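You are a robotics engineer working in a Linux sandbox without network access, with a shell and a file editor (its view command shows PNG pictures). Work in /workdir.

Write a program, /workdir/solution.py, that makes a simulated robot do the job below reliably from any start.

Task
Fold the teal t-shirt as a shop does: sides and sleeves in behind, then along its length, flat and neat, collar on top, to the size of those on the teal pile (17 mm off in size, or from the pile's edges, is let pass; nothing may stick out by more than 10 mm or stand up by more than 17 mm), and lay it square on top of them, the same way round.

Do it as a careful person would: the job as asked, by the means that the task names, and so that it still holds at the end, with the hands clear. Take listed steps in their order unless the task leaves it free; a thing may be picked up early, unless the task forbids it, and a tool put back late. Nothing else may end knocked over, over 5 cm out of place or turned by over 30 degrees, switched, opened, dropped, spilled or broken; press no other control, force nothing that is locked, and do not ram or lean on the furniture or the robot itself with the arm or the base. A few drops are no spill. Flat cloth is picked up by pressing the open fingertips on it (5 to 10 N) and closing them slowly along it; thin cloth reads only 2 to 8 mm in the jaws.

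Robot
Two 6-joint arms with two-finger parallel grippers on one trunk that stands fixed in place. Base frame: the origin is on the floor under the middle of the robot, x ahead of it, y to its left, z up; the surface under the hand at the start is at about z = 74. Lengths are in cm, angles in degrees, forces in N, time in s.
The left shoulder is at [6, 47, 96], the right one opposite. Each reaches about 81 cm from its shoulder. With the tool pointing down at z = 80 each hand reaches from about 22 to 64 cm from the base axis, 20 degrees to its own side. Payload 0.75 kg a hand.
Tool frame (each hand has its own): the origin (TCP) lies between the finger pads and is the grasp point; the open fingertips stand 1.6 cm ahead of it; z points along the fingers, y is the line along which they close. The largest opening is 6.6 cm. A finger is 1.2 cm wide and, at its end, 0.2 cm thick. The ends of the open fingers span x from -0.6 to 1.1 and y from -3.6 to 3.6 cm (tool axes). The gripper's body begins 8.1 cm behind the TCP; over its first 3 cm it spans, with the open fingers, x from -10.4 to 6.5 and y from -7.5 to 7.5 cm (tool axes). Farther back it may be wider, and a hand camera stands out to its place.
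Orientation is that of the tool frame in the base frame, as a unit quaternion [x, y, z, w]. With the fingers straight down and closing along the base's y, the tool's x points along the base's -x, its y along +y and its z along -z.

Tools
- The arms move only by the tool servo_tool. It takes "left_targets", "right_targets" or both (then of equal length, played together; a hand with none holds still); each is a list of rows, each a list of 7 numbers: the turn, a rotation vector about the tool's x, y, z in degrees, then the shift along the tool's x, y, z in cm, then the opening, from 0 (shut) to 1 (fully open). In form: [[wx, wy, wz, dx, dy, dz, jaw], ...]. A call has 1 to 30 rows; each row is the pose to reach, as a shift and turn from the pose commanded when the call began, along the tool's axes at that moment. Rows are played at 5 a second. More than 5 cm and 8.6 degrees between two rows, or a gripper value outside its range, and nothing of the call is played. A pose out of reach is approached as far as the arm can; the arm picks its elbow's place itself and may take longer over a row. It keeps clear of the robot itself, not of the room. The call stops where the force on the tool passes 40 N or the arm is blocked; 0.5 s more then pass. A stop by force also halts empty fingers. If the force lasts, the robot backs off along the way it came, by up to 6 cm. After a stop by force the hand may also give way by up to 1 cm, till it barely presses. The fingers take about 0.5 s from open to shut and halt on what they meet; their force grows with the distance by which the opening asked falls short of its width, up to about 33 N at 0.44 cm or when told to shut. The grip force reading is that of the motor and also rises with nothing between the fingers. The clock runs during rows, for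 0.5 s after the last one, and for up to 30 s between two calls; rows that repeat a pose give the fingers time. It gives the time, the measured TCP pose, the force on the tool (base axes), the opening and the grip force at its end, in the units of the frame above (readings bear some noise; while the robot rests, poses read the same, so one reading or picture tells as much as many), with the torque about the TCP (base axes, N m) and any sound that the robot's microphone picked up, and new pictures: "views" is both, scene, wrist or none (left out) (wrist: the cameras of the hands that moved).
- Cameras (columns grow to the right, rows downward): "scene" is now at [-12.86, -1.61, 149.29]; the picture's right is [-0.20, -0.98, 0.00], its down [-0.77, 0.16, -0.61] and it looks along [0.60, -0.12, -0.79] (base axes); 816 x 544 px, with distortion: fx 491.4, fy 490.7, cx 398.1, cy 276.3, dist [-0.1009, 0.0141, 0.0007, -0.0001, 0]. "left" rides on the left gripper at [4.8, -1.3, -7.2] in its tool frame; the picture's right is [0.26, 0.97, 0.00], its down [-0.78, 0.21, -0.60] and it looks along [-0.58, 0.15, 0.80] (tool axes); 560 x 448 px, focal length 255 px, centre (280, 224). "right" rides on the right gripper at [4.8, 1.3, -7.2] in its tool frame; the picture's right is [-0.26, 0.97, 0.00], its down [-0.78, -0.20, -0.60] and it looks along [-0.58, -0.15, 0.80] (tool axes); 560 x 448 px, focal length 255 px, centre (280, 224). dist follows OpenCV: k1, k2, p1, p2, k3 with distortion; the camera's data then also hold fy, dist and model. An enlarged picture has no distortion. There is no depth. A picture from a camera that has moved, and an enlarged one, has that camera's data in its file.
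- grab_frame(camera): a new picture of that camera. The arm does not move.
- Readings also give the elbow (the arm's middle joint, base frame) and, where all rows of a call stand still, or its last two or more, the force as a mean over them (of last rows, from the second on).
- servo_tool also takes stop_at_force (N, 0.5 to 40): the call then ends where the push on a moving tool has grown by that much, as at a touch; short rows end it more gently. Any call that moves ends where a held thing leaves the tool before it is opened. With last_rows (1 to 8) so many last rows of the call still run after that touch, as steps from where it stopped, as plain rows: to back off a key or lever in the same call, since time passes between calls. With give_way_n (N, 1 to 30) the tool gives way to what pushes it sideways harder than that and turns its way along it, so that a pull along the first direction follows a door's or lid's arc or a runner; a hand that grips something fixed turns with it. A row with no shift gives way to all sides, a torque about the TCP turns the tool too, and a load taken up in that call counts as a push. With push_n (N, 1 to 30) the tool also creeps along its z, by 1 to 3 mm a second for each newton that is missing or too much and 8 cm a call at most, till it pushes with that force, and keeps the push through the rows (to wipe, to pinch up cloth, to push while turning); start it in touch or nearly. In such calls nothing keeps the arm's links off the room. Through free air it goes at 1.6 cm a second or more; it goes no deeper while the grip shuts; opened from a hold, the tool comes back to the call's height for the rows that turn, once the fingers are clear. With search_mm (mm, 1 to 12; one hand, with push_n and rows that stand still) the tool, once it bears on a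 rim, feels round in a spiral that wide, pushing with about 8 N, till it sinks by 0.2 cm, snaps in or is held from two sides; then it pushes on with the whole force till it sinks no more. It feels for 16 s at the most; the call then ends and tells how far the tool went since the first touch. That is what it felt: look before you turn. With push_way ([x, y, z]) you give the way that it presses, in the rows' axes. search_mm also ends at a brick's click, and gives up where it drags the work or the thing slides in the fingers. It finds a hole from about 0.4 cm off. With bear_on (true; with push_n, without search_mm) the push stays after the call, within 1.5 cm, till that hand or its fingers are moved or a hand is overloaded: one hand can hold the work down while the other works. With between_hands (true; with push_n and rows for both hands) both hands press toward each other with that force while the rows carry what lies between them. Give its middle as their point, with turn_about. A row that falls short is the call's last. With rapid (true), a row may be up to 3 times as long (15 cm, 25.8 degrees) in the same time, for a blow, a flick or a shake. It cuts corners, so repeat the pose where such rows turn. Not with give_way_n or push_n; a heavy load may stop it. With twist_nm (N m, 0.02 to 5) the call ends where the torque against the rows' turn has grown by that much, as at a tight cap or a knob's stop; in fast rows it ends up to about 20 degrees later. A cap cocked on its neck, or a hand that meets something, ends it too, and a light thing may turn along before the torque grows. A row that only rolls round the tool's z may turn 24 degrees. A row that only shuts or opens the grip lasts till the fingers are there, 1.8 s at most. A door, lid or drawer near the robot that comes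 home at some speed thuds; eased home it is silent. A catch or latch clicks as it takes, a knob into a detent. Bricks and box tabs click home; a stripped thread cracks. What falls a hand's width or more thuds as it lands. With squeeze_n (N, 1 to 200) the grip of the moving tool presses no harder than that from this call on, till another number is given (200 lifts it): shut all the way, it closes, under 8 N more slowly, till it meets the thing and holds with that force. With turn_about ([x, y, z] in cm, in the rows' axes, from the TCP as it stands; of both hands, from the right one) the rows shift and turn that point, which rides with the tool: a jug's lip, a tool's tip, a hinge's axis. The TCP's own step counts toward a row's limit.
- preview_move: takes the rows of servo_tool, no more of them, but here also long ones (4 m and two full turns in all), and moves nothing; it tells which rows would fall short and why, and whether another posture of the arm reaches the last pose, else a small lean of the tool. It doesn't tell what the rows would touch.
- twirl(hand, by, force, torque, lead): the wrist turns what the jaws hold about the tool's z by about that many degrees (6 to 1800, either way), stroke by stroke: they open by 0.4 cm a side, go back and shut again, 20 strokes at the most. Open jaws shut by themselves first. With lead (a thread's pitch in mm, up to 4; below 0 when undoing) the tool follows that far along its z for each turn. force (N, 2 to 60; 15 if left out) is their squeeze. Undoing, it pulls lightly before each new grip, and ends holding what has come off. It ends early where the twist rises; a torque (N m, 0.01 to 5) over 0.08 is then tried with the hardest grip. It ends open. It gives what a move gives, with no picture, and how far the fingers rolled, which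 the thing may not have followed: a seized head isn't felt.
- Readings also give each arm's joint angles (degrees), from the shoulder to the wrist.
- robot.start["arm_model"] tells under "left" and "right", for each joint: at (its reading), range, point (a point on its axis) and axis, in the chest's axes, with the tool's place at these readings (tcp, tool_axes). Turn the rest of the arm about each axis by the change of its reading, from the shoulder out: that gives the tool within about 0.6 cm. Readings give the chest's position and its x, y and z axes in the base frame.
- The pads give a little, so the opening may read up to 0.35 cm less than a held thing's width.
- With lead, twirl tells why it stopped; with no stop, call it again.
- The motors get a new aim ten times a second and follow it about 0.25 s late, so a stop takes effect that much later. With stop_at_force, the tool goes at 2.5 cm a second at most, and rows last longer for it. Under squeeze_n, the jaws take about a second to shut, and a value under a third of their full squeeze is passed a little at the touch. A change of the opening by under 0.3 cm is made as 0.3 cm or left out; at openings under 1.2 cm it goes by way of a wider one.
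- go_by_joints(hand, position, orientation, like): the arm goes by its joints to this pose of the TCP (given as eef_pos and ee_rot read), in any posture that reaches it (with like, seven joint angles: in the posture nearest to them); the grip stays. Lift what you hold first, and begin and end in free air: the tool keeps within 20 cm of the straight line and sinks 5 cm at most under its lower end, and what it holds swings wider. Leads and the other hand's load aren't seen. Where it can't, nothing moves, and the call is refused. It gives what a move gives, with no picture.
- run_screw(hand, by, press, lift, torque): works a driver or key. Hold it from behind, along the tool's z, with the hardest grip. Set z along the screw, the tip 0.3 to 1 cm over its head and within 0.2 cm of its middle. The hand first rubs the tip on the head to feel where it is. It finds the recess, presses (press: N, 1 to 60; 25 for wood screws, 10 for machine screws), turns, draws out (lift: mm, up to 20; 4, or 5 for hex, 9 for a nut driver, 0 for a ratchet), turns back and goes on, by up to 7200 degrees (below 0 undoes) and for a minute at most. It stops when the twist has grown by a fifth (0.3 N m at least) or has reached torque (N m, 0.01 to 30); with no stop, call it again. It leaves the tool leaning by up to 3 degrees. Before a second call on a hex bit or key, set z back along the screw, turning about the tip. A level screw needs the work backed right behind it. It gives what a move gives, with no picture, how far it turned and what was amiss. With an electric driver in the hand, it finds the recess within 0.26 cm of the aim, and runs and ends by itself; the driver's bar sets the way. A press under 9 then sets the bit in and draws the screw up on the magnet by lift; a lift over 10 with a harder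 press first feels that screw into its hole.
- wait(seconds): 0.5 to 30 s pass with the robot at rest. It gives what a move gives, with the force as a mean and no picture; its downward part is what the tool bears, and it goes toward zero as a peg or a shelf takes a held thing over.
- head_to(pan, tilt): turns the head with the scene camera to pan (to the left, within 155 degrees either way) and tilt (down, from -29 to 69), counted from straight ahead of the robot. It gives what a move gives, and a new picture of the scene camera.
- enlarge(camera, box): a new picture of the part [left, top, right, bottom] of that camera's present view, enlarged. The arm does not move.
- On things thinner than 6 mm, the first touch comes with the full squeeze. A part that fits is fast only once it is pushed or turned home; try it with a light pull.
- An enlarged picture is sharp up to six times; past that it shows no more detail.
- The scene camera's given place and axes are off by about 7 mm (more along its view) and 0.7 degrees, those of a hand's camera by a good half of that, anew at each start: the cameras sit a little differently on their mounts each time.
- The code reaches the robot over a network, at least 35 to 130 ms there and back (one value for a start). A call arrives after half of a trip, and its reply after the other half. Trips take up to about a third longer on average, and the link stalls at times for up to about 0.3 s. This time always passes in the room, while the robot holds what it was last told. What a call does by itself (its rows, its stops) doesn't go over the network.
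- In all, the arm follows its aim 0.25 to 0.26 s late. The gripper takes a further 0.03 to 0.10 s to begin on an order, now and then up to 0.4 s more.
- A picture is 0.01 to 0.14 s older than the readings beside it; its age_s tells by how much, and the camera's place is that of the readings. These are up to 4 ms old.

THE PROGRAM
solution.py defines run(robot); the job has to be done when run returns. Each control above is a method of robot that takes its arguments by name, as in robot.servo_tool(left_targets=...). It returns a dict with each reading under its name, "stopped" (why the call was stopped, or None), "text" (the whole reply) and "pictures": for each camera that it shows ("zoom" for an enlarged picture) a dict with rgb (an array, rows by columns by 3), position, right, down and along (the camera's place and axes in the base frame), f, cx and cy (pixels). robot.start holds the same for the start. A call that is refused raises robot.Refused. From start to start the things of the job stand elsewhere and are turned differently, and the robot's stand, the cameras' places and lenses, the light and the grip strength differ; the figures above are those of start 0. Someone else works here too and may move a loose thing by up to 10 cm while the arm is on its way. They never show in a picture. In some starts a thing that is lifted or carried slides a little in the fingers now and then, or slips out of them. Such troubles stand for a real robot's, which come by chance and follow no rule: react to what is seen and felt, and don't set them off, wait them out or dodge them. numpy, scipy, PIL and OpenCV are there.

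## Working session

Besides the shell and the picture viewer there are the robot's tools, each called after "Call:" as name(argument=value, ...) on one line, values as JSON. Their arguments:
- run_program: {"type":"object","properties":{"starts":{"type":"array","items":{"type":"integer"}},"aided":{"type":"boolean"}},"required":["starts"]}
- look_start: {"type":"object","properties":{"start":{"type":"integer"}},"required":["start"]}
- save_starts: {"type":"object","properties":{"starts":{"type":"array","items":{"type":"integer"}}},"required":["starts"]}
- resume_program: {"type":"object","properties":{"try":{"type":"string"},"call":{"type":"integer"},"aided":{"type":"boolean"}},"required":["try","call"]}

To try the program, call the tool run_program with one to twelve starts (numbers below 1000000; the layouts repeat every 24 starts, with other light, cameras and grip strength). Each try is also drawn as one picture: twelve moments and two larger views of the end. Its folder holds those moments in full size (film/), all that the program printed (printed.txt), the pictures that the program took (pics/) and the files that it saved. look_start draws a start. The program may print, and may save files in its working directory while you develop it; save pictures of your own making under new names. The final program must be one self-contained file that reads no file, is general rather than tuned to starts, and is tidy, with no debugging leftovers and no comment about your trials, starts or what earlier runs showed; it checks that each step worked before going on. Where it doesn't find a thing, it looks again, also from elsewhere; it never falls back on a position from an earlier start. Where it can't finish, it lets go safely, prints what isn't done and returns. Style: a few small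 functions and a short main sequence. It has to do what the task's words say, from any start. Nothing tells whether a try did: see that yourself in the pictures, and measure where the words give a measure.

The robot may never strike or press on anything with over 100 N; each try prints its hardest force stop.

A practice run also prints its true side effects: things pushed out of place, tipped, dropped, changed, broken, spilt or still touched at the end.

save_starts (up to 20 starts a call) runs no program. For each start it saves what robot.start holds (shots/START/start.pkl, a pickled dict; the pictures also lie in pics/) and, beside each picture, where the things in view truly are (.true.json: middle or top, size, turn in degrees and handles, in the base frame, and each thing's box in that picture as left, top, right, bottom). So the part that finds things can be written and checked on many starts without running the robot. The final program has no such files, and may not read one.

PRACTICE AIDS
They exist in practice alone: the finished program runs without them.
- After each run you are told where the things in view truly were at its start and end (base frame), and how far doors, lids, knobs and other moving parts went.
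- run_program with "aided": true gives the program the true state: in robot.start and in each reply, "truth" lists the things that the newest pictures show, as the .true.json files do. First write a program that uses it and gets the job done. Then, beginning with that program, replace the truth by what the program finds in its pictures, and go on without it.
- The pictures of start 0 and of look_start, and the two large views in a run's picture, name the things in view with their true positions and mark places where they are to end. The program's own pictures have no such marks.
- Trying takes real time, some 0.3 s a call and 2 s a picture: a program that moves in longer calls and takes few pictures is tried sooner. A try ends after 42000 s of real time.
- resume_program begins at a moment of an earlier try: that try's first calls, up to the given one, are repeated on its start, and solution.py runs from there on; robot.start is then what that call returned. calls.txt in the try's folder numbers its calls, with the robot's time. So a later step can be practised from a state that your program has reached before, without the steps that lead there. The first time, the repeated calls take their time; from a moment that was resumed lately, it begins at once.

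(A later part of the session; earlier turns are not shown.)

View /workdir/tmp/a.jpg

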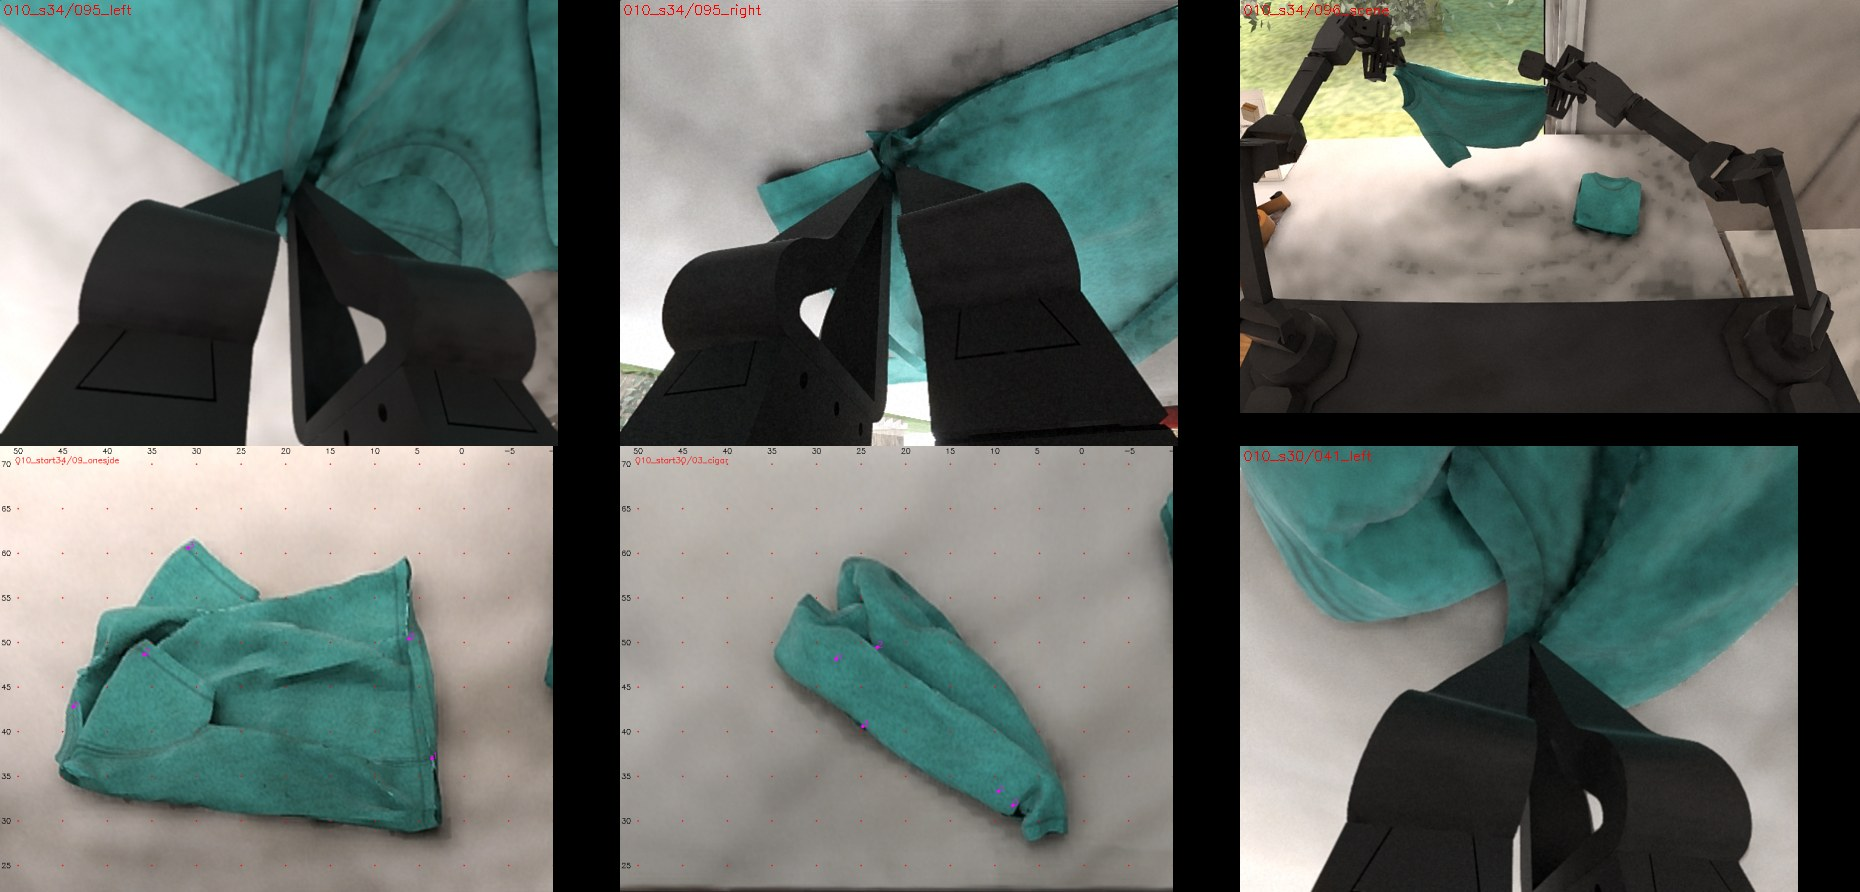

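```bash
cd /workdir && wc -l dev/*.py && cat dev/core.py
```

```text
   59 dev/b3.py
  112 dev/b4.py
  452 dev/core.py
  452 dev/core_b4.py
   13 dev/dry4.py
   26 dev/fake.py
   26 dev/gridview.py
   24 dev/hooks.py
   91 dev/lib0.py
   14 dev/mont.py
 1269 total
import cv2
import numpy as np
from scipy.ndimage import map_coordinates
from scipy.optimize import least_squares
from scipy.spatial.transform import Rotation

TABLE = 74.0
SHOULDER = {"left": np.array([6.0, 47.0, 96.0]), "right": np.array([6.0, -47.0, 96.0])}
PARK = {"left": (24, 64, 112), "right": (24, -64, 112)}
HAND, TIP, JAW, REACH = 20.0, 1.6, 6.6, 58.5
SCALE, FAR, NEAR, LEFT, RIGHT = 10, 92, 18, 66, -70
UP = np.array([0.0, 0.0, 1.0])


def log(*a):
    pass


def dump(*a):
    pass


class Trouble(Exception):
    """A step did not work out."""


# ---------------------------------------------------------------- geometry

def norm(v):
    return np.linalg.norm(v, axis=-1)


def unit(v):
    return np.asarray(v, float) / (norm(v) + 1e-9)


def way(degrees):
    return np.array([np.cos(np.radians(degrees)), np.sin(np.radians(degrees))])


def angle(v):
    return np.degrees(np.arctan2(v[1], v[0]))


def wrap(degrees, period=360):
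    return (degrees + period / 2) % period - period / 2


def at(xy, height):
    return np.array([xy[0], xy[1], TABLE + height])


def turn(axis, degrees):
    return Rotation.from_rotvec(np.asarray(axis, float) * degrees, degrees=True).as_matrix()


def tool(yaw, lean=0.0):
    """Fingers down, closing across the direction yaw and leaning toward it."""
    return turn(UP, yaw) @ turn([0, -1, 0], lean) @ np.diag([-1.0, 1.0, -1.0])


def bearing(hand, p):
    return angle(np.asarray(p)[:2] - SHOULDER[hand][:2])


def within_reach(hand, tip, R):
    """The pose nearest to the one asked for that the arm reaches, by leaning the tool outward."""
    out = tip - SHOULDER[hand]
    far = min(norm(out), REACH + HAND + TIP - 0.3)
    out = unit(out)
    need = np.arccos(np.clip((far ** 2 + (HAND + TIP) ** 2 - REACH ** 2) / (2 * far * (HAND + TIP)), -1, 1))
    excess = np.arccos(np.clip(out @ R[:, 2], -1, 1)) - need
    if excess > 0:
        R = turn(unit(np.cross(R[:, 2], out)), np.degrees(excess)) @ R
    return SHOULDER[hand] + far * out, R


def leg(hand, start, goal):
    """The poses from one waypoint to the next, as a function of the fraction covered."""
    p, (q, Q) = start[0], within_reach(hand, np.asarray(goal[0], float), goal[1])
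    R, Q = turn(UP, -bearing(hand, p)) @ start[1], turn(UP, -bearing(hand, q)) @ Q
    spin = Rotation.from_matrix(R.T @ Q).as_rotvec(degrees=True)

    def pose(t):
        place = p + (q - p) * t
        return *within_reach(hand, place, turn(UP, bearing(hand, place)) @ R @ turn(spin, t)), goal[2]
    return pose


def pinch_pose(hand, xy, closing):
    """A reachable orientation with level fingertips that close nearly along the direction given."""
    options = []
    ahead = bearing(hand, xy)
    for yaw in ahead + np.arange(-88, 89, 2):
        for lean in range(0, 46, 2):
            R = tool(yaw, lean)
            if norm(at(xy, 0) - (HAND + TIP) * R[:, 2] - SHOULDER[hand]) < REACH - 0.4:
                options.append((abs(wrap(yaw + 90 - closing, 180)) + lean + 4 * max(0, lean - 30), R))
                break
    if not options:
        raise Trouble("the cloth is out of reach")
    return min(options, key=lambda o: o[0])[1]


# -------------------------------------------------------------------- arms

class Arms:
    """Moves the fingertips along waypoints (place, orientation, opening) in the base frame."""

    def __init__(self, robot):
        self.robot, self.reply = robot, robot.start
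        self.offset = {h: np.zeros(3) for h in SHOULDER}
        self.aim = {h: (*self.pose(h), float(self.opening(h) > 1.5)) for h in SHOULDER}

    def pose(self, hand):
        R = Rotation.from_quat(self.reply[hand + "_ee_rot"]).as_matrix()
        return self.reply[hand + "_eef_pos"] + TIP * R[:, 2] + self.offset[hand], R

    def opening(self, hand):
        return self.reply[hand + "_opening"]

    def holds(self, hand):
        return self.aim[hand][2] == 0 and self.opening(hand) > 0.06

    def sample(self, paths, step):
        """Rows along the waypoints, each as long as the step and the servo allow."""
        rows, ts = [self.aim], np.linspace(0, 1, 41)
        for goals in zip(*paths.values()):
            legs = {h: leg(h, rows[-1][h], goal) for h, goal in zip(paths, goals)}
            cost = np.max([[max(norm(q - p) / step, np.degrees(Rotation.from_matrix(R.T @ Q).magnitude()) / 7.6)
                            for (p, R, _), (q, Q, _) in zip(poses, poses[1:])]
                           for poses in ([pose(t) for t in ts] for pose in legs.values())], 0)
            spent = np.append(0, np.cumsum(cost + 1e-9))
            for t in np.interp(np.linspace(0, spent[-1], int(np.ceil(spent[-1])) + 1)[1:], spent, ts):
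                rows.append({h: pose(t) for h, pose in legs.items()})
        return rows[1:]

    def move(self, paths, step=4.2, **options):
        """Plays the paths together; tells whether they ran to their end."""
        rows = self.sample(paths, step)
        for i in range(0, len(rows), 30):
            targets = {}
            for h in paths:
                p, R, _ = self.aim[h]
                targets[h + "_targets"] = [
                    [*Rotation.from_matrix(R.T @ Q).as_rotvec(degrees=True).tolist(),
                     *(R.T @ (q - TIP * Q[:, 2] - p + TIP * R[:, 2])).tolist(), float(jaw)]
                    for q, Q, jaw in (row[h] for row in rows[i:i + 30])]
            self.reply = self.robot.servo_tool(**targets, **options)
            self.aim.update(rows[i:i + 30][-1])
            log("move", self, paths)
            if self.reply["stopped"] or "short" in self.reply["text"]:
                self.aim.update({h: (*self.pose(h), self.aim[h][2]) for h in paths})
                if self.reply["stopped"]:
                    return False
        return True

    def shifted(self, hand, by, jaw=None):
        p, R, now = self.aim[hand]
        return p + by, R, now if jaw is None else jaw

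    def park(self, *hands):
        paths = {}
        for h in hands:
            p, R, _ = self.aim[h]
            paths[h] = [(at(p, max(p[2] - TABLE, 20)), R, 1), (PARK[h], tool(bearing(h, PARK[h]) / 2), 1)]
        self.move(paths)

    def press(self, poses, jaw, force, floor):
        """Sets the fingertips down on each hand's (place, orientation) and presses them on."""
        touch = {h: at(xy, floor + 0.25 + 1.1 * norm(R[:2, 2])) for h, (xy, R) in poses.items()}
        self.move({h: [(at(self.aim[h][0], max(self.aim[h][0][2] - TABLE, 10 + floor)), self.aim[h][1], jaw)]
                   + [(touch[h] + height * UP, poses[h][1], jaw) for height in (10, 4, 1.8)] for h in poses})
        down = {}
        for h in poses:
            stiffness = 40000 / norm(touch[h][:2] - SHOULDER[h][:2]) ** 2
            lag = np.clip(self.pose(h)[0] - self.aim[h][0], -1.5, 1.5)
            down[h] = [(touch[h] - lag - force / stiffness * UP, poses[h][1], jaw)]
        self.move(down, step=1.8)
        return touch

    def pinch(self, spots, opening=4.6, sweep=False, floor=0.0):
        """Pinches the cloth up at each hand's (place, closing direction).

        With sweep, one finger pins the place and the other comes in from that direction."""
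        out, poses = {}, {}
        for h, (xy, closing) in spots.items():
            R = pinch_pose(h, xy + way(closing) * opening / 2 * sweep, closing)
            out[h] = R[:, 1] * np.sign(R[:2, 1] @ way(closing)) * opening / 2 * sweep
            poses[h] = xy + out[h][:2], R
        touch = self.press(poses, opening / JAW, 7.0, floor)
        self.move({h: [self.shifted(h, -out[h] * t, opening / JAW * (1 - t)) for t in (0.35, 0.7, 1, 1)]
                   for h in spots})
        self.move({h: [(touch[h] - out[h] + height * UP, poses[h][1], 0) for height in (0.5, 1.0, 2.5)]
                   for h in spots}, views="wrist")
        return all(self.holds(h) for h in spots)

    def release(self, *hands, toward=None):
        """Lets go and rises; a held edge is stroked over in the direction given."""
        on = np.zeros(3) if toward is None else np.append(way(toward), 0)
        self.move({h: [self.shifted(h, by, 0.45) for by in (0, 0, 1.5 * on, 3 * on + 1.5 * UP, 3 * on + 9 * UP)]
                   for h in hands})

    def upright(self, hand, xy, spin=0.0, toward=0.0, lean=0.0):
        """The hand's orientation at xy, turned by spin, and trailing its fingers as it leans toward a direction."""
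        yaw, ahead = angle(self.aim[hand][1][:2, 1]) - 90 + spin, bearing(hand, xy)
        return turn(np.append(way(toward + 90), 0), lean) @ tool(ahead + np.clip(wrap(yaw - ahead), -130, 130))


# ------------------------------------------------------------------ camera

def project(picture, points):
    seen = (np.asarray(points, float) - picture["position"]) @ np.array(
        [picture["right"], picture["down"], picture["along"]]).T
    x, y = seen[..., 0] / seen[..., 2], seen[..., 1] / seen[..., 2]
    k1, k2 = picture.get("dist", (0, 0))[:2]
    r = x * x + y * y
    gain = picture["f"] * (1 + k1 * r + k2 * r * r)
    return np.stack([gain * x + picture["cx"], gain * y + picture["cy"]], -1)


def corrected(picture, error):
    axes = np.array([picture["right"], picture["down"], picture["along"]])
    right, down, along = Rotation.from_rotvec(error[:3], degrees=True).as_matrix() @ axes
    return dict(picture, position=picture["position"] + error[3:6] @ axes, right=right, down=down, along=along)


def teal(rgb):
    r, g, b = cv2.GaussianBlur(rgb, (3, 3), 0).astype(np.float32).transpose(2, 0, 1)
    return ((g + b) * 0.39 - r > 4) & (b > 0.7 * g) & (b < 1.25 * g)


def to_table(pixels):
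    return np.array([FAR, LEFT]) - np.asarray(pixels, float)[..., ::-1] / SCALE


def to_map(xy):
    return (np.array([FAR, LEFT]) - np.asarray(xy, float))[..., ::-1] * SCALE


def find_fingertips(picture, tips):
    """The pixels of both open fingertips, near where they are expected."""
    rgb = cv2.GaussianBlur(picture["rgb"], (3, 3), 0)
    grey = rgb.max(2)
    body = np.percentile(grey[~teal(rgb)], 8)
    dark = (grey < body + 0.4 * (np.percentile(grey, 90) - body)) & ~teal(rgb)
    dark = cv2.morphologyEx(dark.astype(np.uint8), cv2.MORPH_OPEN, np.ones((2, 2)))
    _, labels, stats, _ = cv2.connectedComponentsWithStats(dark)
    points = np.argwhere(np.isin(labels, np.flatnonzero(stats[:, 4] > 1500)[1:]))[:, ::-1].astype(float)
    expected = project(picture, tips)
    gap = expected[1] - expected[0]
    down = unit(project(picture, tips[0] - UP) - expected[0])
    u, v = np.linalg.solve(np.array([gap, down]).T, (points - expected[0]).T)
    best = None
    for shift in np.arange(-0.5, 0.5, 0.01):
        sides = [np.flatnonzero((np.abs(u - k - shift) < 0.04) & (v < 0.7 * norm(gap))) for k in (0, 1)]
        if all(len(s) for s in sides):
            ends = [s[v[s] > v[s].max() - 2.5] for s in sides]
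            depth = min(v[e].mean() for e in ends) + 0.3 * max(v[e].mean() for e in ends)
            if best is None or depth > best[0]:
                best = depth, np.array([points[e].mean(0) for e in ends])


class Eye:
    """The head camera, matched to the arms by looking at their fingertips."""

    def __init__(self, robot):
        self.robot, self.error = robot, np.zeros(12)
        self.scene = robot.head_to(pan=0, tilt=50)["pictures"]["scene"]

    def picture(self, points):
        pixels = project(corrected(self.scene, self.error), points)
        box = np.clip([pixels.min(0), pixels.max(0)], 0, self.scene["rgb"].shape[1::-1]).ravel()
        reply = self.robot.enlarge(camera="scene", box=box.tolist())
        self.reply = reply
        return corrected(reply["pictures"]["zoom"], self.error)

    def from_above(self, x=(22, 88), y=(-62, 62), height=0.3):
        """The table as seen from straight above, SCALE pixels to the centimetre."""
        picture = self.picture([at((a, b), 0) for a in x for b in y])
        xy = to_table(np.stack(np.meshgrid(np.arange((LEFT - RIGHT) * SCALE), np.arange((FAR - NEAR) * SCALE)), -1))
        pixels = project(picture, np.dstack([xy, np.full(xy.shape[:2], TABLE + height)])).astype(np.float32)
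        return cv2.remap(picture["rgb"], pixels[..., 0], pixels[..., 1], cv2.INTER_LINEAR)

    def calibrate(self, arms):
        sights = []
        for hand, places in (("left", [(33, 42), (60, 44), (52, 19), (33, 9)]),
                             ("right", [(31, 0), (56, -24), (38, -38)])):
            for xy in places:
                R = tool(angle(np.subtract(xy, self.scene["position"][:2])))
                arms.move({hand: [(at(xy, 14), R, 1), (at(xy, 9), R, 1), (at(xy, 9), R, 1)]})
                p, R = arms.pose(hand)
                tips = np.array([p + R @ [0.9, side * (arms.opening(hand) / 2 + 0.1), 0] for side in (-1, 1)])
                picture = self.picture([p + [a, b, 0] for a in (-5, 5) for b in (-9, 9)])
                found = find_fingertips(picture, tips)
                if found is not None:
                    sights.append((hand, tips, picture, found))
            arms.park(hand)

        def misfit(e):
            gaps = [(project(corrected(picture, e), tips + (e[6:9] if hand == "left" else e[9:])) - found).ravel()
                    * 90 / picture["f"] / 0.2 for hand, tips, picture, found in sights]
            return np.concatenate(gaps + [e / np.repeat([1.5, 1.5, 0.4, 0.4], 3)])

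        if len(sights) < 4:
            raise Trouble("the fingertips cannot be seen")
        self.error = least_squares(misfit, self.error, loss="soft_l1").x
        dump("cal", sights, self.error, misfit(self.error))
        for hand, offset in (("left", self.error[6:9]), ("right", self.error[9:])):
            arms.offset[hand] = offset * [1, 1, 0]
            arms.aim[hand] = arms.shifted(hand, arms.offset[hand])


def outlines(mask, least=60):
    mask = cv2.morphologyEx(mask.astype(np.uint8), cv2.MORPH_OPEN, np.ones((5, 5)))
    found = cv2.findContours(mask, cv2.RETR_EXTERNAL, cv2.CHAIN_APPROX_NONE)[0]
    return [to_table(c[:, 0]) for c in sorted(found, key=cv2.contourArea, reverse=True)
            if cv2.contourArea(c) > least * SCALE ** 2]


def area(outline):
    return cv2.contourArea(np.float32(outline))


def filled(outline, grow=0.0):
    mask = np.zeros(((FAR - NEAR) * SCALE, (LEFT - RIGHT) * SCALE), np.uint8)
    pixels = [np.int32(np.round(to_map(outline)))]
    cv2.fillPoly(mask, pixels, 1)
    if grow:
        cv2.polylines(mask, pixels, True, 1, int(2 * grow * SCALE))
    return mask > 0


def squareness(outline):
    return area(outline) / np.prod(cv2.minAreaRect(np.float32(outline))[1])


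def split_heap_and_pile(mask):
    """The outlines of the heap and of the pile, even where they touch."""
    parts = outlines(mask, 150)
    if len(parts) == 1:
        mask = filled(parts[0])
        depth = cv2.distanceTransform(mask.astype(np.uint8), cv2.DIST_L2, 5)
        for core in np.arange(1, 9, 0.25):
            cores = outlines(depth > core * SCALE, 2)
            if len(cores) > 1:
                a, b = (cv2.distanceTransform(np.uint8(~filled(c)), cv2.DIST_L2, 5) for c in cores[:2])
                parts = outlines(mask & (a < b))[:1] + outlines(mask & (a > b))[:1]
                break
    if len(parts) < 2:
        raise Trouble("the t-shirt and the pile are not both in view")
    return sorted(parts[:2], key=squareness)


def inward(outline, point):
    return unit(outline[norm(outline - point) < 4.5].mean(0) - point)


def corner_spot(outline, point, inset=1.9):
    into = inward(outline, point)
    return point + inset * into, angle(into)


# ------------------------------------------------------------------- shirt

HALF = np.array([(0, -1.0), (2.8, -0.7), (5, 0), (6, -1.1), (14, -3.7), (20, -7.2), (25.2, -10.6), (19.8, -19.3),
                 (16.4, -17.7), (16.3, -43.5), (0, -43.5)])
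SHAPE = np.vstack([HALF, HALF[-2:0:-1] * [-1, 1]])


def along(polygon, step=0.5):
    """Evenly spaced points on a clockwise polygon, and its outward normals there."""
    points, normals = [], []
    for a, b in zip(polygon, np.roll(polygon, -1, 0)):
        count = max(1, int(norm(b - a) / step))
        points.extend(a + (b - a) * (np.arange(count)[:, None] + 0.5) / count)
        normals.extend([way(angle(b - a) + 90)] * count)
    return np.array(points), np.array(normals)


class Frame:
    """Places on a flat thing: across it to the right, and along it toward its collar."""

    def __init__(self, origin, heading):
        self.origin, self.heading = np.array(origin, float), heading
        self.axes = np.array([way(heading - 90), way(heading)])

    def __call__(self, *place):
        return self.origin + np.squeeze(place) @ self.axes

    def local(self, xy):
        return (xy - self.origin) @ self.axes.T


def edge_distance(outline):
    """Distance from the outline, negative inside, as a function of places on the table."""
    mask = np.uint8(filled(outline))
    field = (cv2.distanceTransform(1 - mask, cv2.DIST_L2, 5) - cv2.distanceTransform(mask, cv2.DIST_L2, 5)) / SCALE
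    return lambda xy: map_coordinates(field, np.moveaxis(to_map(xy), -1, 0)[::-1], order=1, mode="nearest")


def refit(outline, frame, points, normals):
    """The frame moved so that these points of the shape lie on the outline, and which of them then do."""
    distance = edge_distance(outline)

    def gaps(frame):
        place, out = frame(points), 0.5 * normals @ frame.axes
        return np.where(distance(place + out) - distance(place - out) > 0.6, distance(place), 9)

    for slack in (2.5, 1.5, 1.0):
        near = points[np.abs(gaps(frame)) < slack]
        if len(near) > 5:
            start = np.array([*frame.origin, frame.heading])
            best = least_squares(lambda v: np.append(distance(Frame(v[:2], v[2])(near)), 0.1 * (v - start)), start,
                                 loss="soft_l1", f_scale=0.3, diff_step=1e-3).x
            frame = Frame(best[:2], best[2])
    return frame, np.abs(gaps(frame)) < 0.9


def fit(outline, shape, headings=range(0, 360, 3)):
    """The frame, at the collar, in which most of the outline follows the shape."""
    mask = cv2.resize(filled(outline).astype(np.float32), None, fx=0.2, fy=0.2, interpolation=cv2.INTER_AREA)
    best = (-np.inf,)
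    for heading in headings:
        frame, stamp = Frame((0, 0), heading), np.zeros((141, 141), np.uint8)
        cv2.fillPoly(stamp, [np.int32(16 * (70 - 2 * frame(shape + [0, 20])[:, ::-1]))], 1, shift=4)
        soft = cv2.GaussianBlur(np.float32(stamp), (0, 0), 2.0)
        score = cv2.filter2D(mask, -1, stamp - soft + 0.02 * soft, borderType=cv2.BORDER_CONSTANT)
        _, top, _, pixel = cv2.minMaxLoc(score)
        if top > best[0]:
            best = top, Frame(to_table(np.add(pixel, 0.4) * 5) + frame(0, 20), heading)
    return refit(outline, best[1], *along(shape))


def seams(view):
    """How much darker than its surroundings each pixel is."""
    grey = np.log(view[..., 1:].mean(2).astype(np.float32) + 5)
    return cv2.GaussianBlur(grey, (0, 0), 4) - cv2.GaussianBlur(grey, (0, 0), 1.2)


def neckline(view, frame):
    """How clearly the deep neckline of the front shows."""
    t = np.linspace(-0.95, 0.95, 40)
    arc, dark = np.stack([6 * np.sin(t), -1.2 - 5.8 * np.cos(t)], -1), seams(view)
    return max(np.median(map_coordinates(dark, to_map(frame(arc + [a, b])).T[::-1], order=1))
               for a in np.arange(-0.8, 0.9, 0.2) for b in np.arange(-1, 1.1, 0.1))


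def folded_shape(length):
    half = np.vstack([HALF[:4], [(9.35, -2.1), (9.35, -length), (0, -length)]])
    return np.vstack([half, half[-2:0:-1] * [-1, 1]])
```

```bash
cd /workdir && cat dev/b4.py && cat dev/hooks.py && cat dev/fake.py && cat dev/dry4.py
```

```text
import sys; sys.path.insert(0,'/workdir/dev')
from hooks import *
from core import *
from hooks import log, dump
HEMOVER=START%2; SWEEP=bool((START//2)%2); V=(START//4)%3
HANDS=('right','left'); PTS,NRM=along(SHAPE)
def need(ok,why):
    if not ok: raise Trouble(why)
def look(eye,pile,tag,height=.3):
    view=eye.from_above(height=height)
    o=outlines(teal(view)&~filled(pile,1.0))[0]
    dump(tag,view,o,truth(eye.reply),eye.error); log(tag,'area',round(area(o)))
    return view,o
def across(o,p):
    into=inward(o,p); return p+2.6*into,angle(into)+90
def drag(arms,A,B,H=54):
    A,B=np.array(A,float),np.array(B,float); p,R,_=arms.aim['left']
    top=(at(A,H),tool(bearing('left',A),45),0)
    if not arms.move({'left':[(p+12*UP,R,0),top,top]},step=4.6): return False
    M=B-8*unit(B-A)
    return arms.move({'left':[(at(M,6),tool(bearing('left',M),10),0),(at(B,2.5),tool(bearing('left',B)),0)]})
def lay2(arms,top,end,H,stretch):
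    gap=(arms.aim['left'][0]-arms.aim['right'][0])[:2]; D=norm(gap)+stretch; log('D',D)
    def poses(xy,line,height,lean):
        pts={'right':np.array(xy,float),'left':xy+D*way(line)}
        return {h:(at(pts[h],height),arms.upright(h,pts[h],wrap(line-angle(gap)),line+90,lean),0) for h in HANDS}
    a=poses(top[:2],top[2],H,20); m=np.add(np.multiply(top,.12),np.multiply(end,.88)); b=poses(m[:2],m[2],4.5,20); c=poses(end[:2],end[2],1.5,20)
    return arms.move({h:[arms.shifted(h,10*UP),a[h],a[h]] for h in HANDS},views='scene') and arms.move({h:[b[h],c[h]] for h in HANDS},step=3.6)
def parts(o,F,side):
    k=(PTS[:,1]>-9)&(abs(PTS[:,0])<16); top,ok1=refit(o,F,PTS[k],NRM[k])
    k=(PTS[:,1]<-24)&(PTS[:,0]*side>2); low,ok2=refit(o,F,PTS[k],NRM[k])
    k2=norm(PTS[k]-[16.3*side,-43.5])<7
    log('parts',np.round([*top.origin,top.heading,ok1.mean(),*low.origin,low.heading,ok2.mean(),ok2[k2].mean()],2))
    return top,low,ok1.mean()>.6 and ok2[k2].mean()>.6
def fold_over(arms,goals,toward,lean,floor,arch):
    paths={}
    for h,(xy,spin) in goals.items():
        p=arms.aim[h][0][:2]; R=norm(xy-p)/2; H=min(arch,.65*R+1); f=min(.4,H/2/R); paths[h]=[]
        for t,z in ((f,H+floor/2),(1-f,H+floor/2),(1,floor+.6)):
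            q=p+(xy-p)*t; paths[h].append((at(q,z),arms.upright(h,q,spin*t,toward,lean*t),0))
    ok=arms.move(paths,step=2.5,views='both'); return ok
def edge(point,out,inset):
    "spot, and the material point that ends at the fingertips"
    if SWEEP: return (point-inset*way(out),out),point-inset*way(out)
    return (point-(inset-2.3)*way(out),out),point-inset*way(out)
def done(arms,*hands,toward=None):
    arms.release(*hands,toward=toward); arms.park(*hands)
def spread(arms,eye,pile,o):
    c=o.mean(0); d=norm(o-c); d[(o-c)[:,0]>-5]=0
    need(arms.pinch({'left':across(o,o[d.argmax()])}) and drag(arms,(62,46),(30,4)),'first lay'); done(arms,'left')
    _,o=look(eye,pile,'cigar'); d=norm(o-[30,4])
    need(arms.pinch({'left':across(o,o[d.argmax()])}) and drag(arms,(29,-6),(49,50)),'second lay')
    _,o=look(eye,pile,'held'); d=norm(o-[49,50])
    need(arms.pinch({'right':across(o,o[d.argmax()])}),'tail')
    need(lay2(arms,(62,-1,90),(28,-1,88),36,2),'diag'); done(arms,'left')
    view,o=look(eye,pile,'diag'); F,ok=fit(o,SHAPE,range(15,70,3)); log('fit',F.origin,F.heading,ok.mean(),neckline(view,F))
    need(ok.mean()>.27,'no fit')
    need(arms.pinch({'left':(F(12,-4.8),F.heading-90)}),'shoulder')
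    for n in range(3):
        need(lay2(arms,(64,-3,74),(27.5,6,77),42,1.0),'flip'); done(arms,*HANDS,toward=165)
        view,o=look(eye,pile,'flip'); F,ok=fit(o,SHAPE,range(50,100,3)); face=neckline(view,F); log('fit',F.origin,F.heading,ok.mean(),face)
        need(ok.mean()>.27,'no fit'); top,low,good=parts(o,F,1)
        if good and face>.025: return top,low
        if n==2: break
        p=o[norm(o-low(19,-46)).argmin()]; into=inward(o,p)
        need(arms.pinch({'right':(p+2.6*into,F.heading-90),'left':(top(12,-4.8),F.heading-90)}),'edge')
    raise Trouble('not flat')
def job(arms,eye,pile,o,P):
    top,low=spread(arms,eye,pile,o)
    need(arms.pinch({'right':(low(9.6,-42),low.heading-90),'left':(top(9.6,-3.8),top.heading-90)}),'fold line')
    need(lay2(arms,(62,-3,78),(29.5,4,82),36,.8),'fold lay'); done(arms,*HANDS,toward=165)
    view,o=look(eye,pile,'oneside'); F,ok=fit(o,SHAPE,range(64,100,3)); log('fit',F.origin,F.heading,ok.mean(),neckline(view,F))
    top,low,good=parts(o,F,1); inset=(3.2,4.2,3.7)[V]
    l=top.local(o); tip=o[np.where(l[:,1]>-22,l@[1,.3],-99).argmax()]; out=angle(-inward(o,tip))
    spots,goals={},{}
    for h,fr,pt,d in (('right',low,low(16.3,-43.5),low.heading-135),('left',top,tip,out)):
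        spots[h],m=edge(pt,d,inset); a,b=fr.local(m); goals[h]=fr(19.4-a,b),np.clip(2*wrap(fr.heading-90-d),-90,90)
    need(arms.pinch(spots,sweep=SWEEP),'side pinch')
    need(fold_over(arms,goals,F.heading+90,30,.8,10),'side fold'); done(arms,*HANDS,toward=F.heading+90)
    view,o=look(eye,pile,'strip',.6); F,ok=fit(o,folded_shape(43.5),range(64,100,3)); l=F.local(o); L=-np.percentile(l[abs(l[:,0])<6,1],10); log('strip',F.origin,F.heading,ok.mean(),L,l.min(0),l.max(0))
    if HEMOVER:
        spot,m=edge(F(0,-L),F.heading+180,inset); goal=F(0,-3.1-inset); toward=F.heading
    else:
        spot,m=edge(F(0,-1),F.heading,inset); goal=F(0,-L-3.1+1+inset); toward=F.heading+180
    need(arms.pinch({'left':spot},sweep=SWEEP),'end pinch')
    need(fold_over(arms,{'left':(goal,0)},toward,30,1.6,(5.5,8,12)[V]),'half fold'); done(arms,'left',toward=toward)
    view,o=look(eye,pile,'half',1.2); H=F.heading
    def ends(o):
        R=Frame(o.mean(0),H); l=R.local(o); mid=(np.percentile(l[:,0],8)+np.percentile(l[:,0],92))/2; k=abs(l[:,0]-mid)<4
        log('size',np.ptp(l,axis=0)); return R(mid,l[k,1].min()),R(mid,l[k,1].max())
    near,far=ends(o)
    if HEMOVER:
        need(arms.pinch({'left':(near+3.5*way(H),H+180)},sweep=True,floor=.2),'drag pinch')
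        q=np.array([36.,4]); need(arms.move({'left':[(at(q,1.5),arms.upright('left',q,0,H+180,20),0)]},step=2.5),'drag'); done(arms,'left',toward=H+180)
        view,o=look(eye,pile,'dragged',1.2); near,far=ends(o)
        need(arms.pinch({'right':(near+3.5*way(H),H+180)},sweep=True,floor=.2),'carry pinch'); m=-22.9+3.5; forward=P.heading+180; ell=19
    else:
        need(arms.pinch({'right':(near+4.8*way(H),H+180)},opening=6.4,sweep=True,floor=.2),'carry pinch'); m=-5.8; forward=P.heading; ell=17
    end=P(0,m); p=arms.aim['right'][0][:2]; spin=105+P.heading+75-H; S=end-(ell+2)*way(forward); q=p+.5*ell*way(H)
    up=lambda xy,z,sp,lean:(at(xy,z),arms.upright('right',xy,sp,forward,lean),0)
    path=[up(q,ell,0,0),up(q,ell+8,0,0),up(S,ell+8,spin,0),up(S,ell+8,spin,0)]; path2=[up(S,ell+4.2,spin,0),up(end-2*way(forward),4.2+4,spin,25),up(end,4.2+1.6,spin,30)]
    need(arms.move({'right':path},step=3,views='both') and arms.move({'right':path2},step=2.5,views='both'),'carry')
    done(arms,'right',toward=forward)
def run(robot):
    arms=Arms(robot); arms.park('left','right'); eye=Eye(robot); eye.calibrate(arms); log('err',eye.error)
    view=eye.from_above(); o,pile=split_heap_and_pile(teal(view)); dump('start',view,o,pile,eye.reply.get('truth'),eye.scene)
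    t=max((t for t in robot.start['truth']+eye.reply['truth'] if 'folded' in t['name']),key=lambda t:t['centre'][2]); h=t['yaw']+90
    P=Frame(t['centre'][:2]+11.45*way(h),h)
    try: job(arms,eye,pile,o,P)
    except Trouble as e: log('TROUBLE',e); print(e); done(arms,*HANDS)
    dump('end',eye.from_above(height=6),truth(eye.reply))
    dump('zoom',eye.picture([at(P(a,b),z) for a in(-16,16) for b in(5,-28) for z in (0,8)])['rgb'])
import os,pickle,time,numpy as np,cv2
import core
from scipy.spatial.transform import Rotation
START=int(os.getcwd().split('start')[-1].split('_')[0]) if 'start' in os.getcwd() else -1
T0=time.time(); LOG=open('log.txt','w'); N=[0]
np.set_printoptions(suppress=True,linewidth=200,precision=2)
def log(*a):
    if a and isinstance(a[0],str) and a[0]=='move':
        arms=a[1]; r=arms.reply; s=f"  t={r['time']:.1f}"
        for h in a[2]:
            p,R=arms.pose(h); q,Q,j=arms.aim[h]
            s+=f" | {h[0]} {np.round(q-[0,0,74],1)} e{np.round(p-q,1)} lean{np.degrees(np.arccos(np.clip(-Q[2,2],-1,1))):.0f} F{np.round(r[h+'_ft_force']).astype(int)} o{r[h+'_opening']:.2f} g{r[h+'_gripper_force']:.0f}"
        extra=[l for l in r['text'].split('\n') if not l.startswith(('time','left_','right_','chest','head','left joints','right joints'))]
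        print(s,*extra,file=LOG,flush=True)
    else: print(f'[{time.time()-T0:.0f}]',*a,file=LOG,flush=True)
def dump(tag,*a):
    N[0]+=1; name=f'{N[0]:02d}_{tag}'
    if isinstance(a[0],np.ndarray) and a[0].ndim==3:
        cv2.imwrite(name+'.png',a[0][...,::-1]); a=a[1:]
    pickle.dump(a,open(name+'.pkl','wb')); log('dump',name)
core.log=log; core.dump=dump
def truth(rep):
    for t in rep.get('truth',[]):
        if t['name']=='teal t-shirt': return t

import pickle,numpy as np,cv2
from scipy.spatial.transform import Rotation as Ro
SH={'left':np.array([6,47,96.]),'right':np.array([6,-47,96.])}
class Fake:
    class Refused(Exception): pass
    def __init__(s,n=0):
        s.start=pickle.load(open(f'/workdir/shots/{n}/start.pkl','rb')); s.r=dict(s.start); s.r['text']=''; s.r['stopped']=None
    def servo_tool(s,**k):
        r=dict(s.r); n=0
        for h in SH:
            rows=k.get(h+'_targets')
            if rows is None: continue
            assert 1<=len(rows)<=30 and n in (0,len(rows)); n=len(rows)
            p=np.array(r[h+'_eef_pos']); R=Ro.from_quat(r[h+'_ee_rot']); lp,lR=p,R
            for w in rows:
                q=p+R.apply(w[3:6]); Q=R*Ro.from_rotvec(w[:3],degrees=True); m=3 if k.get('rapid') else 1
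                assert np.linalg.norm(q-lp)<=5*m,('step',np.linalg.norm(q-lp)); assert np.degrees((lR.inv()*Q).magnitude())<=8.6*m,'turn'
                assert np.linalg.norm(q-20*Q.as_matrix()[:,2]-SH[h])<58.7,'reach'; assert 0<=w[6]<=1
                lp,lR=q,Q
            r[h+'_eef_pos']=list(lp); r[h+'_ee_rot']=list(lR.as_quat()); r[h+'_opening']=max(.3,6.6*w[6])
        r['time']+=n*.2+.5; s.r=r; return r
    def head_to(s,**k): return s.r
    def grab_frame(s,**k): return s.r
    def wait(s,**k): return s.r
    def enlarge(s,camera,box): return dict(s.r,pictures={'zoom':s.start['pictures'][camera]})
import sys,os,numpy as np,pickle,json
n=sys.argv[1]; os.makedirs(f'/workdir/tmp/dry_start{n}',exist_ok=True); os.chdir(f'/workdir/tmp/dry_start{n}'); sys.path[:0]=['/workdir','/workdir/dev']
import solution,core,fake
from core import *
core.find_fingertips=lambda p,t: core.project(p,t)
def ld(k): return pickle.load(open(f'/workdir/runs/007_start3/{k}.pkl','rb'))[0]
def poly(sh,F): return F(along(sh,.1)[0])
F=Frame((41.5+11.2,3+42),75); G=Frame((38+11.2,2+42),75)
O={'cigar':ld('03_cigar'),'held':ld('04_held'),'diag':ld('05_diag'),'flip':poly(SHAPE,F),'oneside':poly(SHAPE,G),'strip':poly(folded_shape(43.5),G),'dragged':poly(folded_shape(22),Frame((41,23),75))}
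O['half']=poly(folded_shape(22),G if int(n)%2 else Frame((37,-1),255))
solution.look=lambda e,p,tag,h=0:(np.zeros((740,1360,3),'u1'),O[tag]); solution.neckline=lambda v,F:.05
r=fake.Fake(int(n)%24); r.start['truth']=r.r['truth']=[{'name':'folded','centre':[45,-30,77],'yaw':-80}]
solution.run(r); L=open('log.txt').read().split('\n'); print('\n'.join(l.replace('e[ 0.  0. -0.]','')[:150] for l in L[int(sys.argv[2]):]))
```

```bash
cd /workdir && ls runs && ls runs/010_start29 runs/010_start29/pics | head -80 && cat dev/mont.py dev/gridview.py
```

```text
002_start1
004_start0
005_start0
005_start24
005_start48
005_start72
006_start0
006_start1
006_start10
006_start11
006_start16
006_start17
006_start2
006_start3
006_start4
006_start5
006_start7
006_start8
007_start0
007_start1
007_start10
007_start11
007_start2
007_start3
007_start4
007_start5
007_start6
007_start7
007_start8
007_start9
008_start3
009_start4
010_start24
010_start25
010_start26
010_start27
010_start28
010_start29
010_start30
010_start31
010_start32
010_start33
010_start34
010_start35
runs/010_start29:
01_cal.pkl
02_start.pkl
02_start.png
03_cigar.pkl
03_cigar.png
04_held.pkl
04_held.png
05_diag.pkl
05_diag.png
06_flip.pkl
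06_flip.png
07_flip.pkl
07_flip.png
08_end.pkl
08_end.png
09_zoom.pkl
09_zoom.png
calls.txt
film
film.png
log.txt
pics
printed.txt
solution.py

runs/010_start29/pics:
000_left.json
000_left.png
000_right.json
000_right.png
000_scene.json
000_scene.png
002_scene.json
002_scene.png
004_zoom.json
004_zoom.png
007_zoom.json
007_zoom.png
009_zoom.json
009_zoom.png
012_zoom.json
012_zoom.png
016_zoom.json
016_zoom.png
018_zoom.json
018_zoom.png
021_zoom.json
021_zoom.png
023_zoom.json
023_zoom.png
029_left.json
029_left.png
036_zoom.json
036_zoom.png
042_left.json
042_left.png
046_zoom.json
046_zoom.png
052_right.json
052_right.png
053_scene.json
053_scene.png
058_zoom.json
058_zoom.png
063_left.json
063_left.png
064_scene.json
064_scene.png
069_zoom.json
069_zoom.png
074_left.json
074_left.png
074_right.json
074_right.png
075_scene.json
075_scene.png
079_zoom.json
079_zoom.png
084_left.json
import sys,cv2,numpy as np,glob
def mont(files,cols,w,out='/workdir/tmp/a.jpg',crop=None):
    ims=[]
    for f in files:
        im=cv2.imread(f) if isinstance(f,str) else f
        if crop: im=im[crop[1]:crop[3],crop[0]:crop[2]]
        h=int(w*.72); s=min(w/im.shape[1],h/im.shape[0]); im=cv2.resize(im,None,fx=s,fy=s,interpolation=cv2.INTER_AREA)
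        c=np.zeros((h,w,3),'u1'); c[:im.shape[0],:im.shape[1]]=im[:h,:w]
        if isinstance(f,str): cv2.putText(c,f.split('runs/')[-1].replace('pics/','').replace('start','s')[:-4],(3,14),0,.45,(0,0,255),1)
        ims.append(c)
    while len(ims)%cols: ims.append(ims[0]*0)
    cv2.imwrite(out,np.vstack([np.hstack(ims[i:i+cols]) for i in range(0,len(ims),cols)]),[1,88])
if __name__=='__main__':
    mont(sys.argv[3:],int(sys.argv[1]),int(sys.argv[2]))
import sys,cv2,numpy as np,pickle
sys.path.insert(0,'/workdir/dev')
from core import *
def gridview(f,x=(22,72),y=(-10,52),z=1.5,marks=True):
    im=cv2.imread(f) if isinstance(f,str) else f.copy()
    a=to_map((x[1],y[1])).astype(int); b=to_map((x[0],y[0])).astype(int)
    im=cv2.resize(im[a[1]:b[1],a[0]:b[0]],None,fx=z,fy=z,interpolation=cv2.INTER_CUBIC)
    P=lambda xy: tuple(np.int32(np.round((to_map(xy)-a)*z)).tolist())
    for X in range(int(np.ceil(x[0]/5)*5),x[1]+1,5):
        cv2.putText(im,str(X),(2,P((X,0))[1]+4),0,.4,(0,0,0),1)
        for Y in range(int(np.ceil(y[0]/5)*5),y[1]+1,5): cv2.circle(im,P((X,Y)),1,(0,0,255),-1)
    for Y in range(int(np.ceil(y[0]/5)*5),y[1]+1,5): cv2.putText(im,str(Y),(P((0,Y))[0]-8,12),0,.4,(0,0,0),1)
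    if isinstance(f,str):
        cv2.putText(im,f.split('runs/')[-1][:-4],(25,28),0,.45,(0,0,255),1)
        if marks:
            try:
                for t in pickle.load(open(f[:-3]+'pkl','rb')):
                    if isinstance(t,dict) and 'own_corners' in t:
                        for i,c in enumerate(t['own_corners']+[t['neck']]):
                            cv2.circle(im,P(c[:2]),3,(255,0,255),-1); cv2.putText(im,'0123n'[i],P(c[:2]),0,.5,(255,0,255),1)
            except Exception as e: pass
    return im
def sheet(ims,cols,out='/workdir/tmp/a.jpg'):
    ims=list(ims)
    while len(ims)%cols: ims.append(ims[0]*0)
    cv2.imwrite(out,np.vstack([np.hstack(ims[i:i+cols]) for i in range(0,len(ims),cols)]),[1,88])
```

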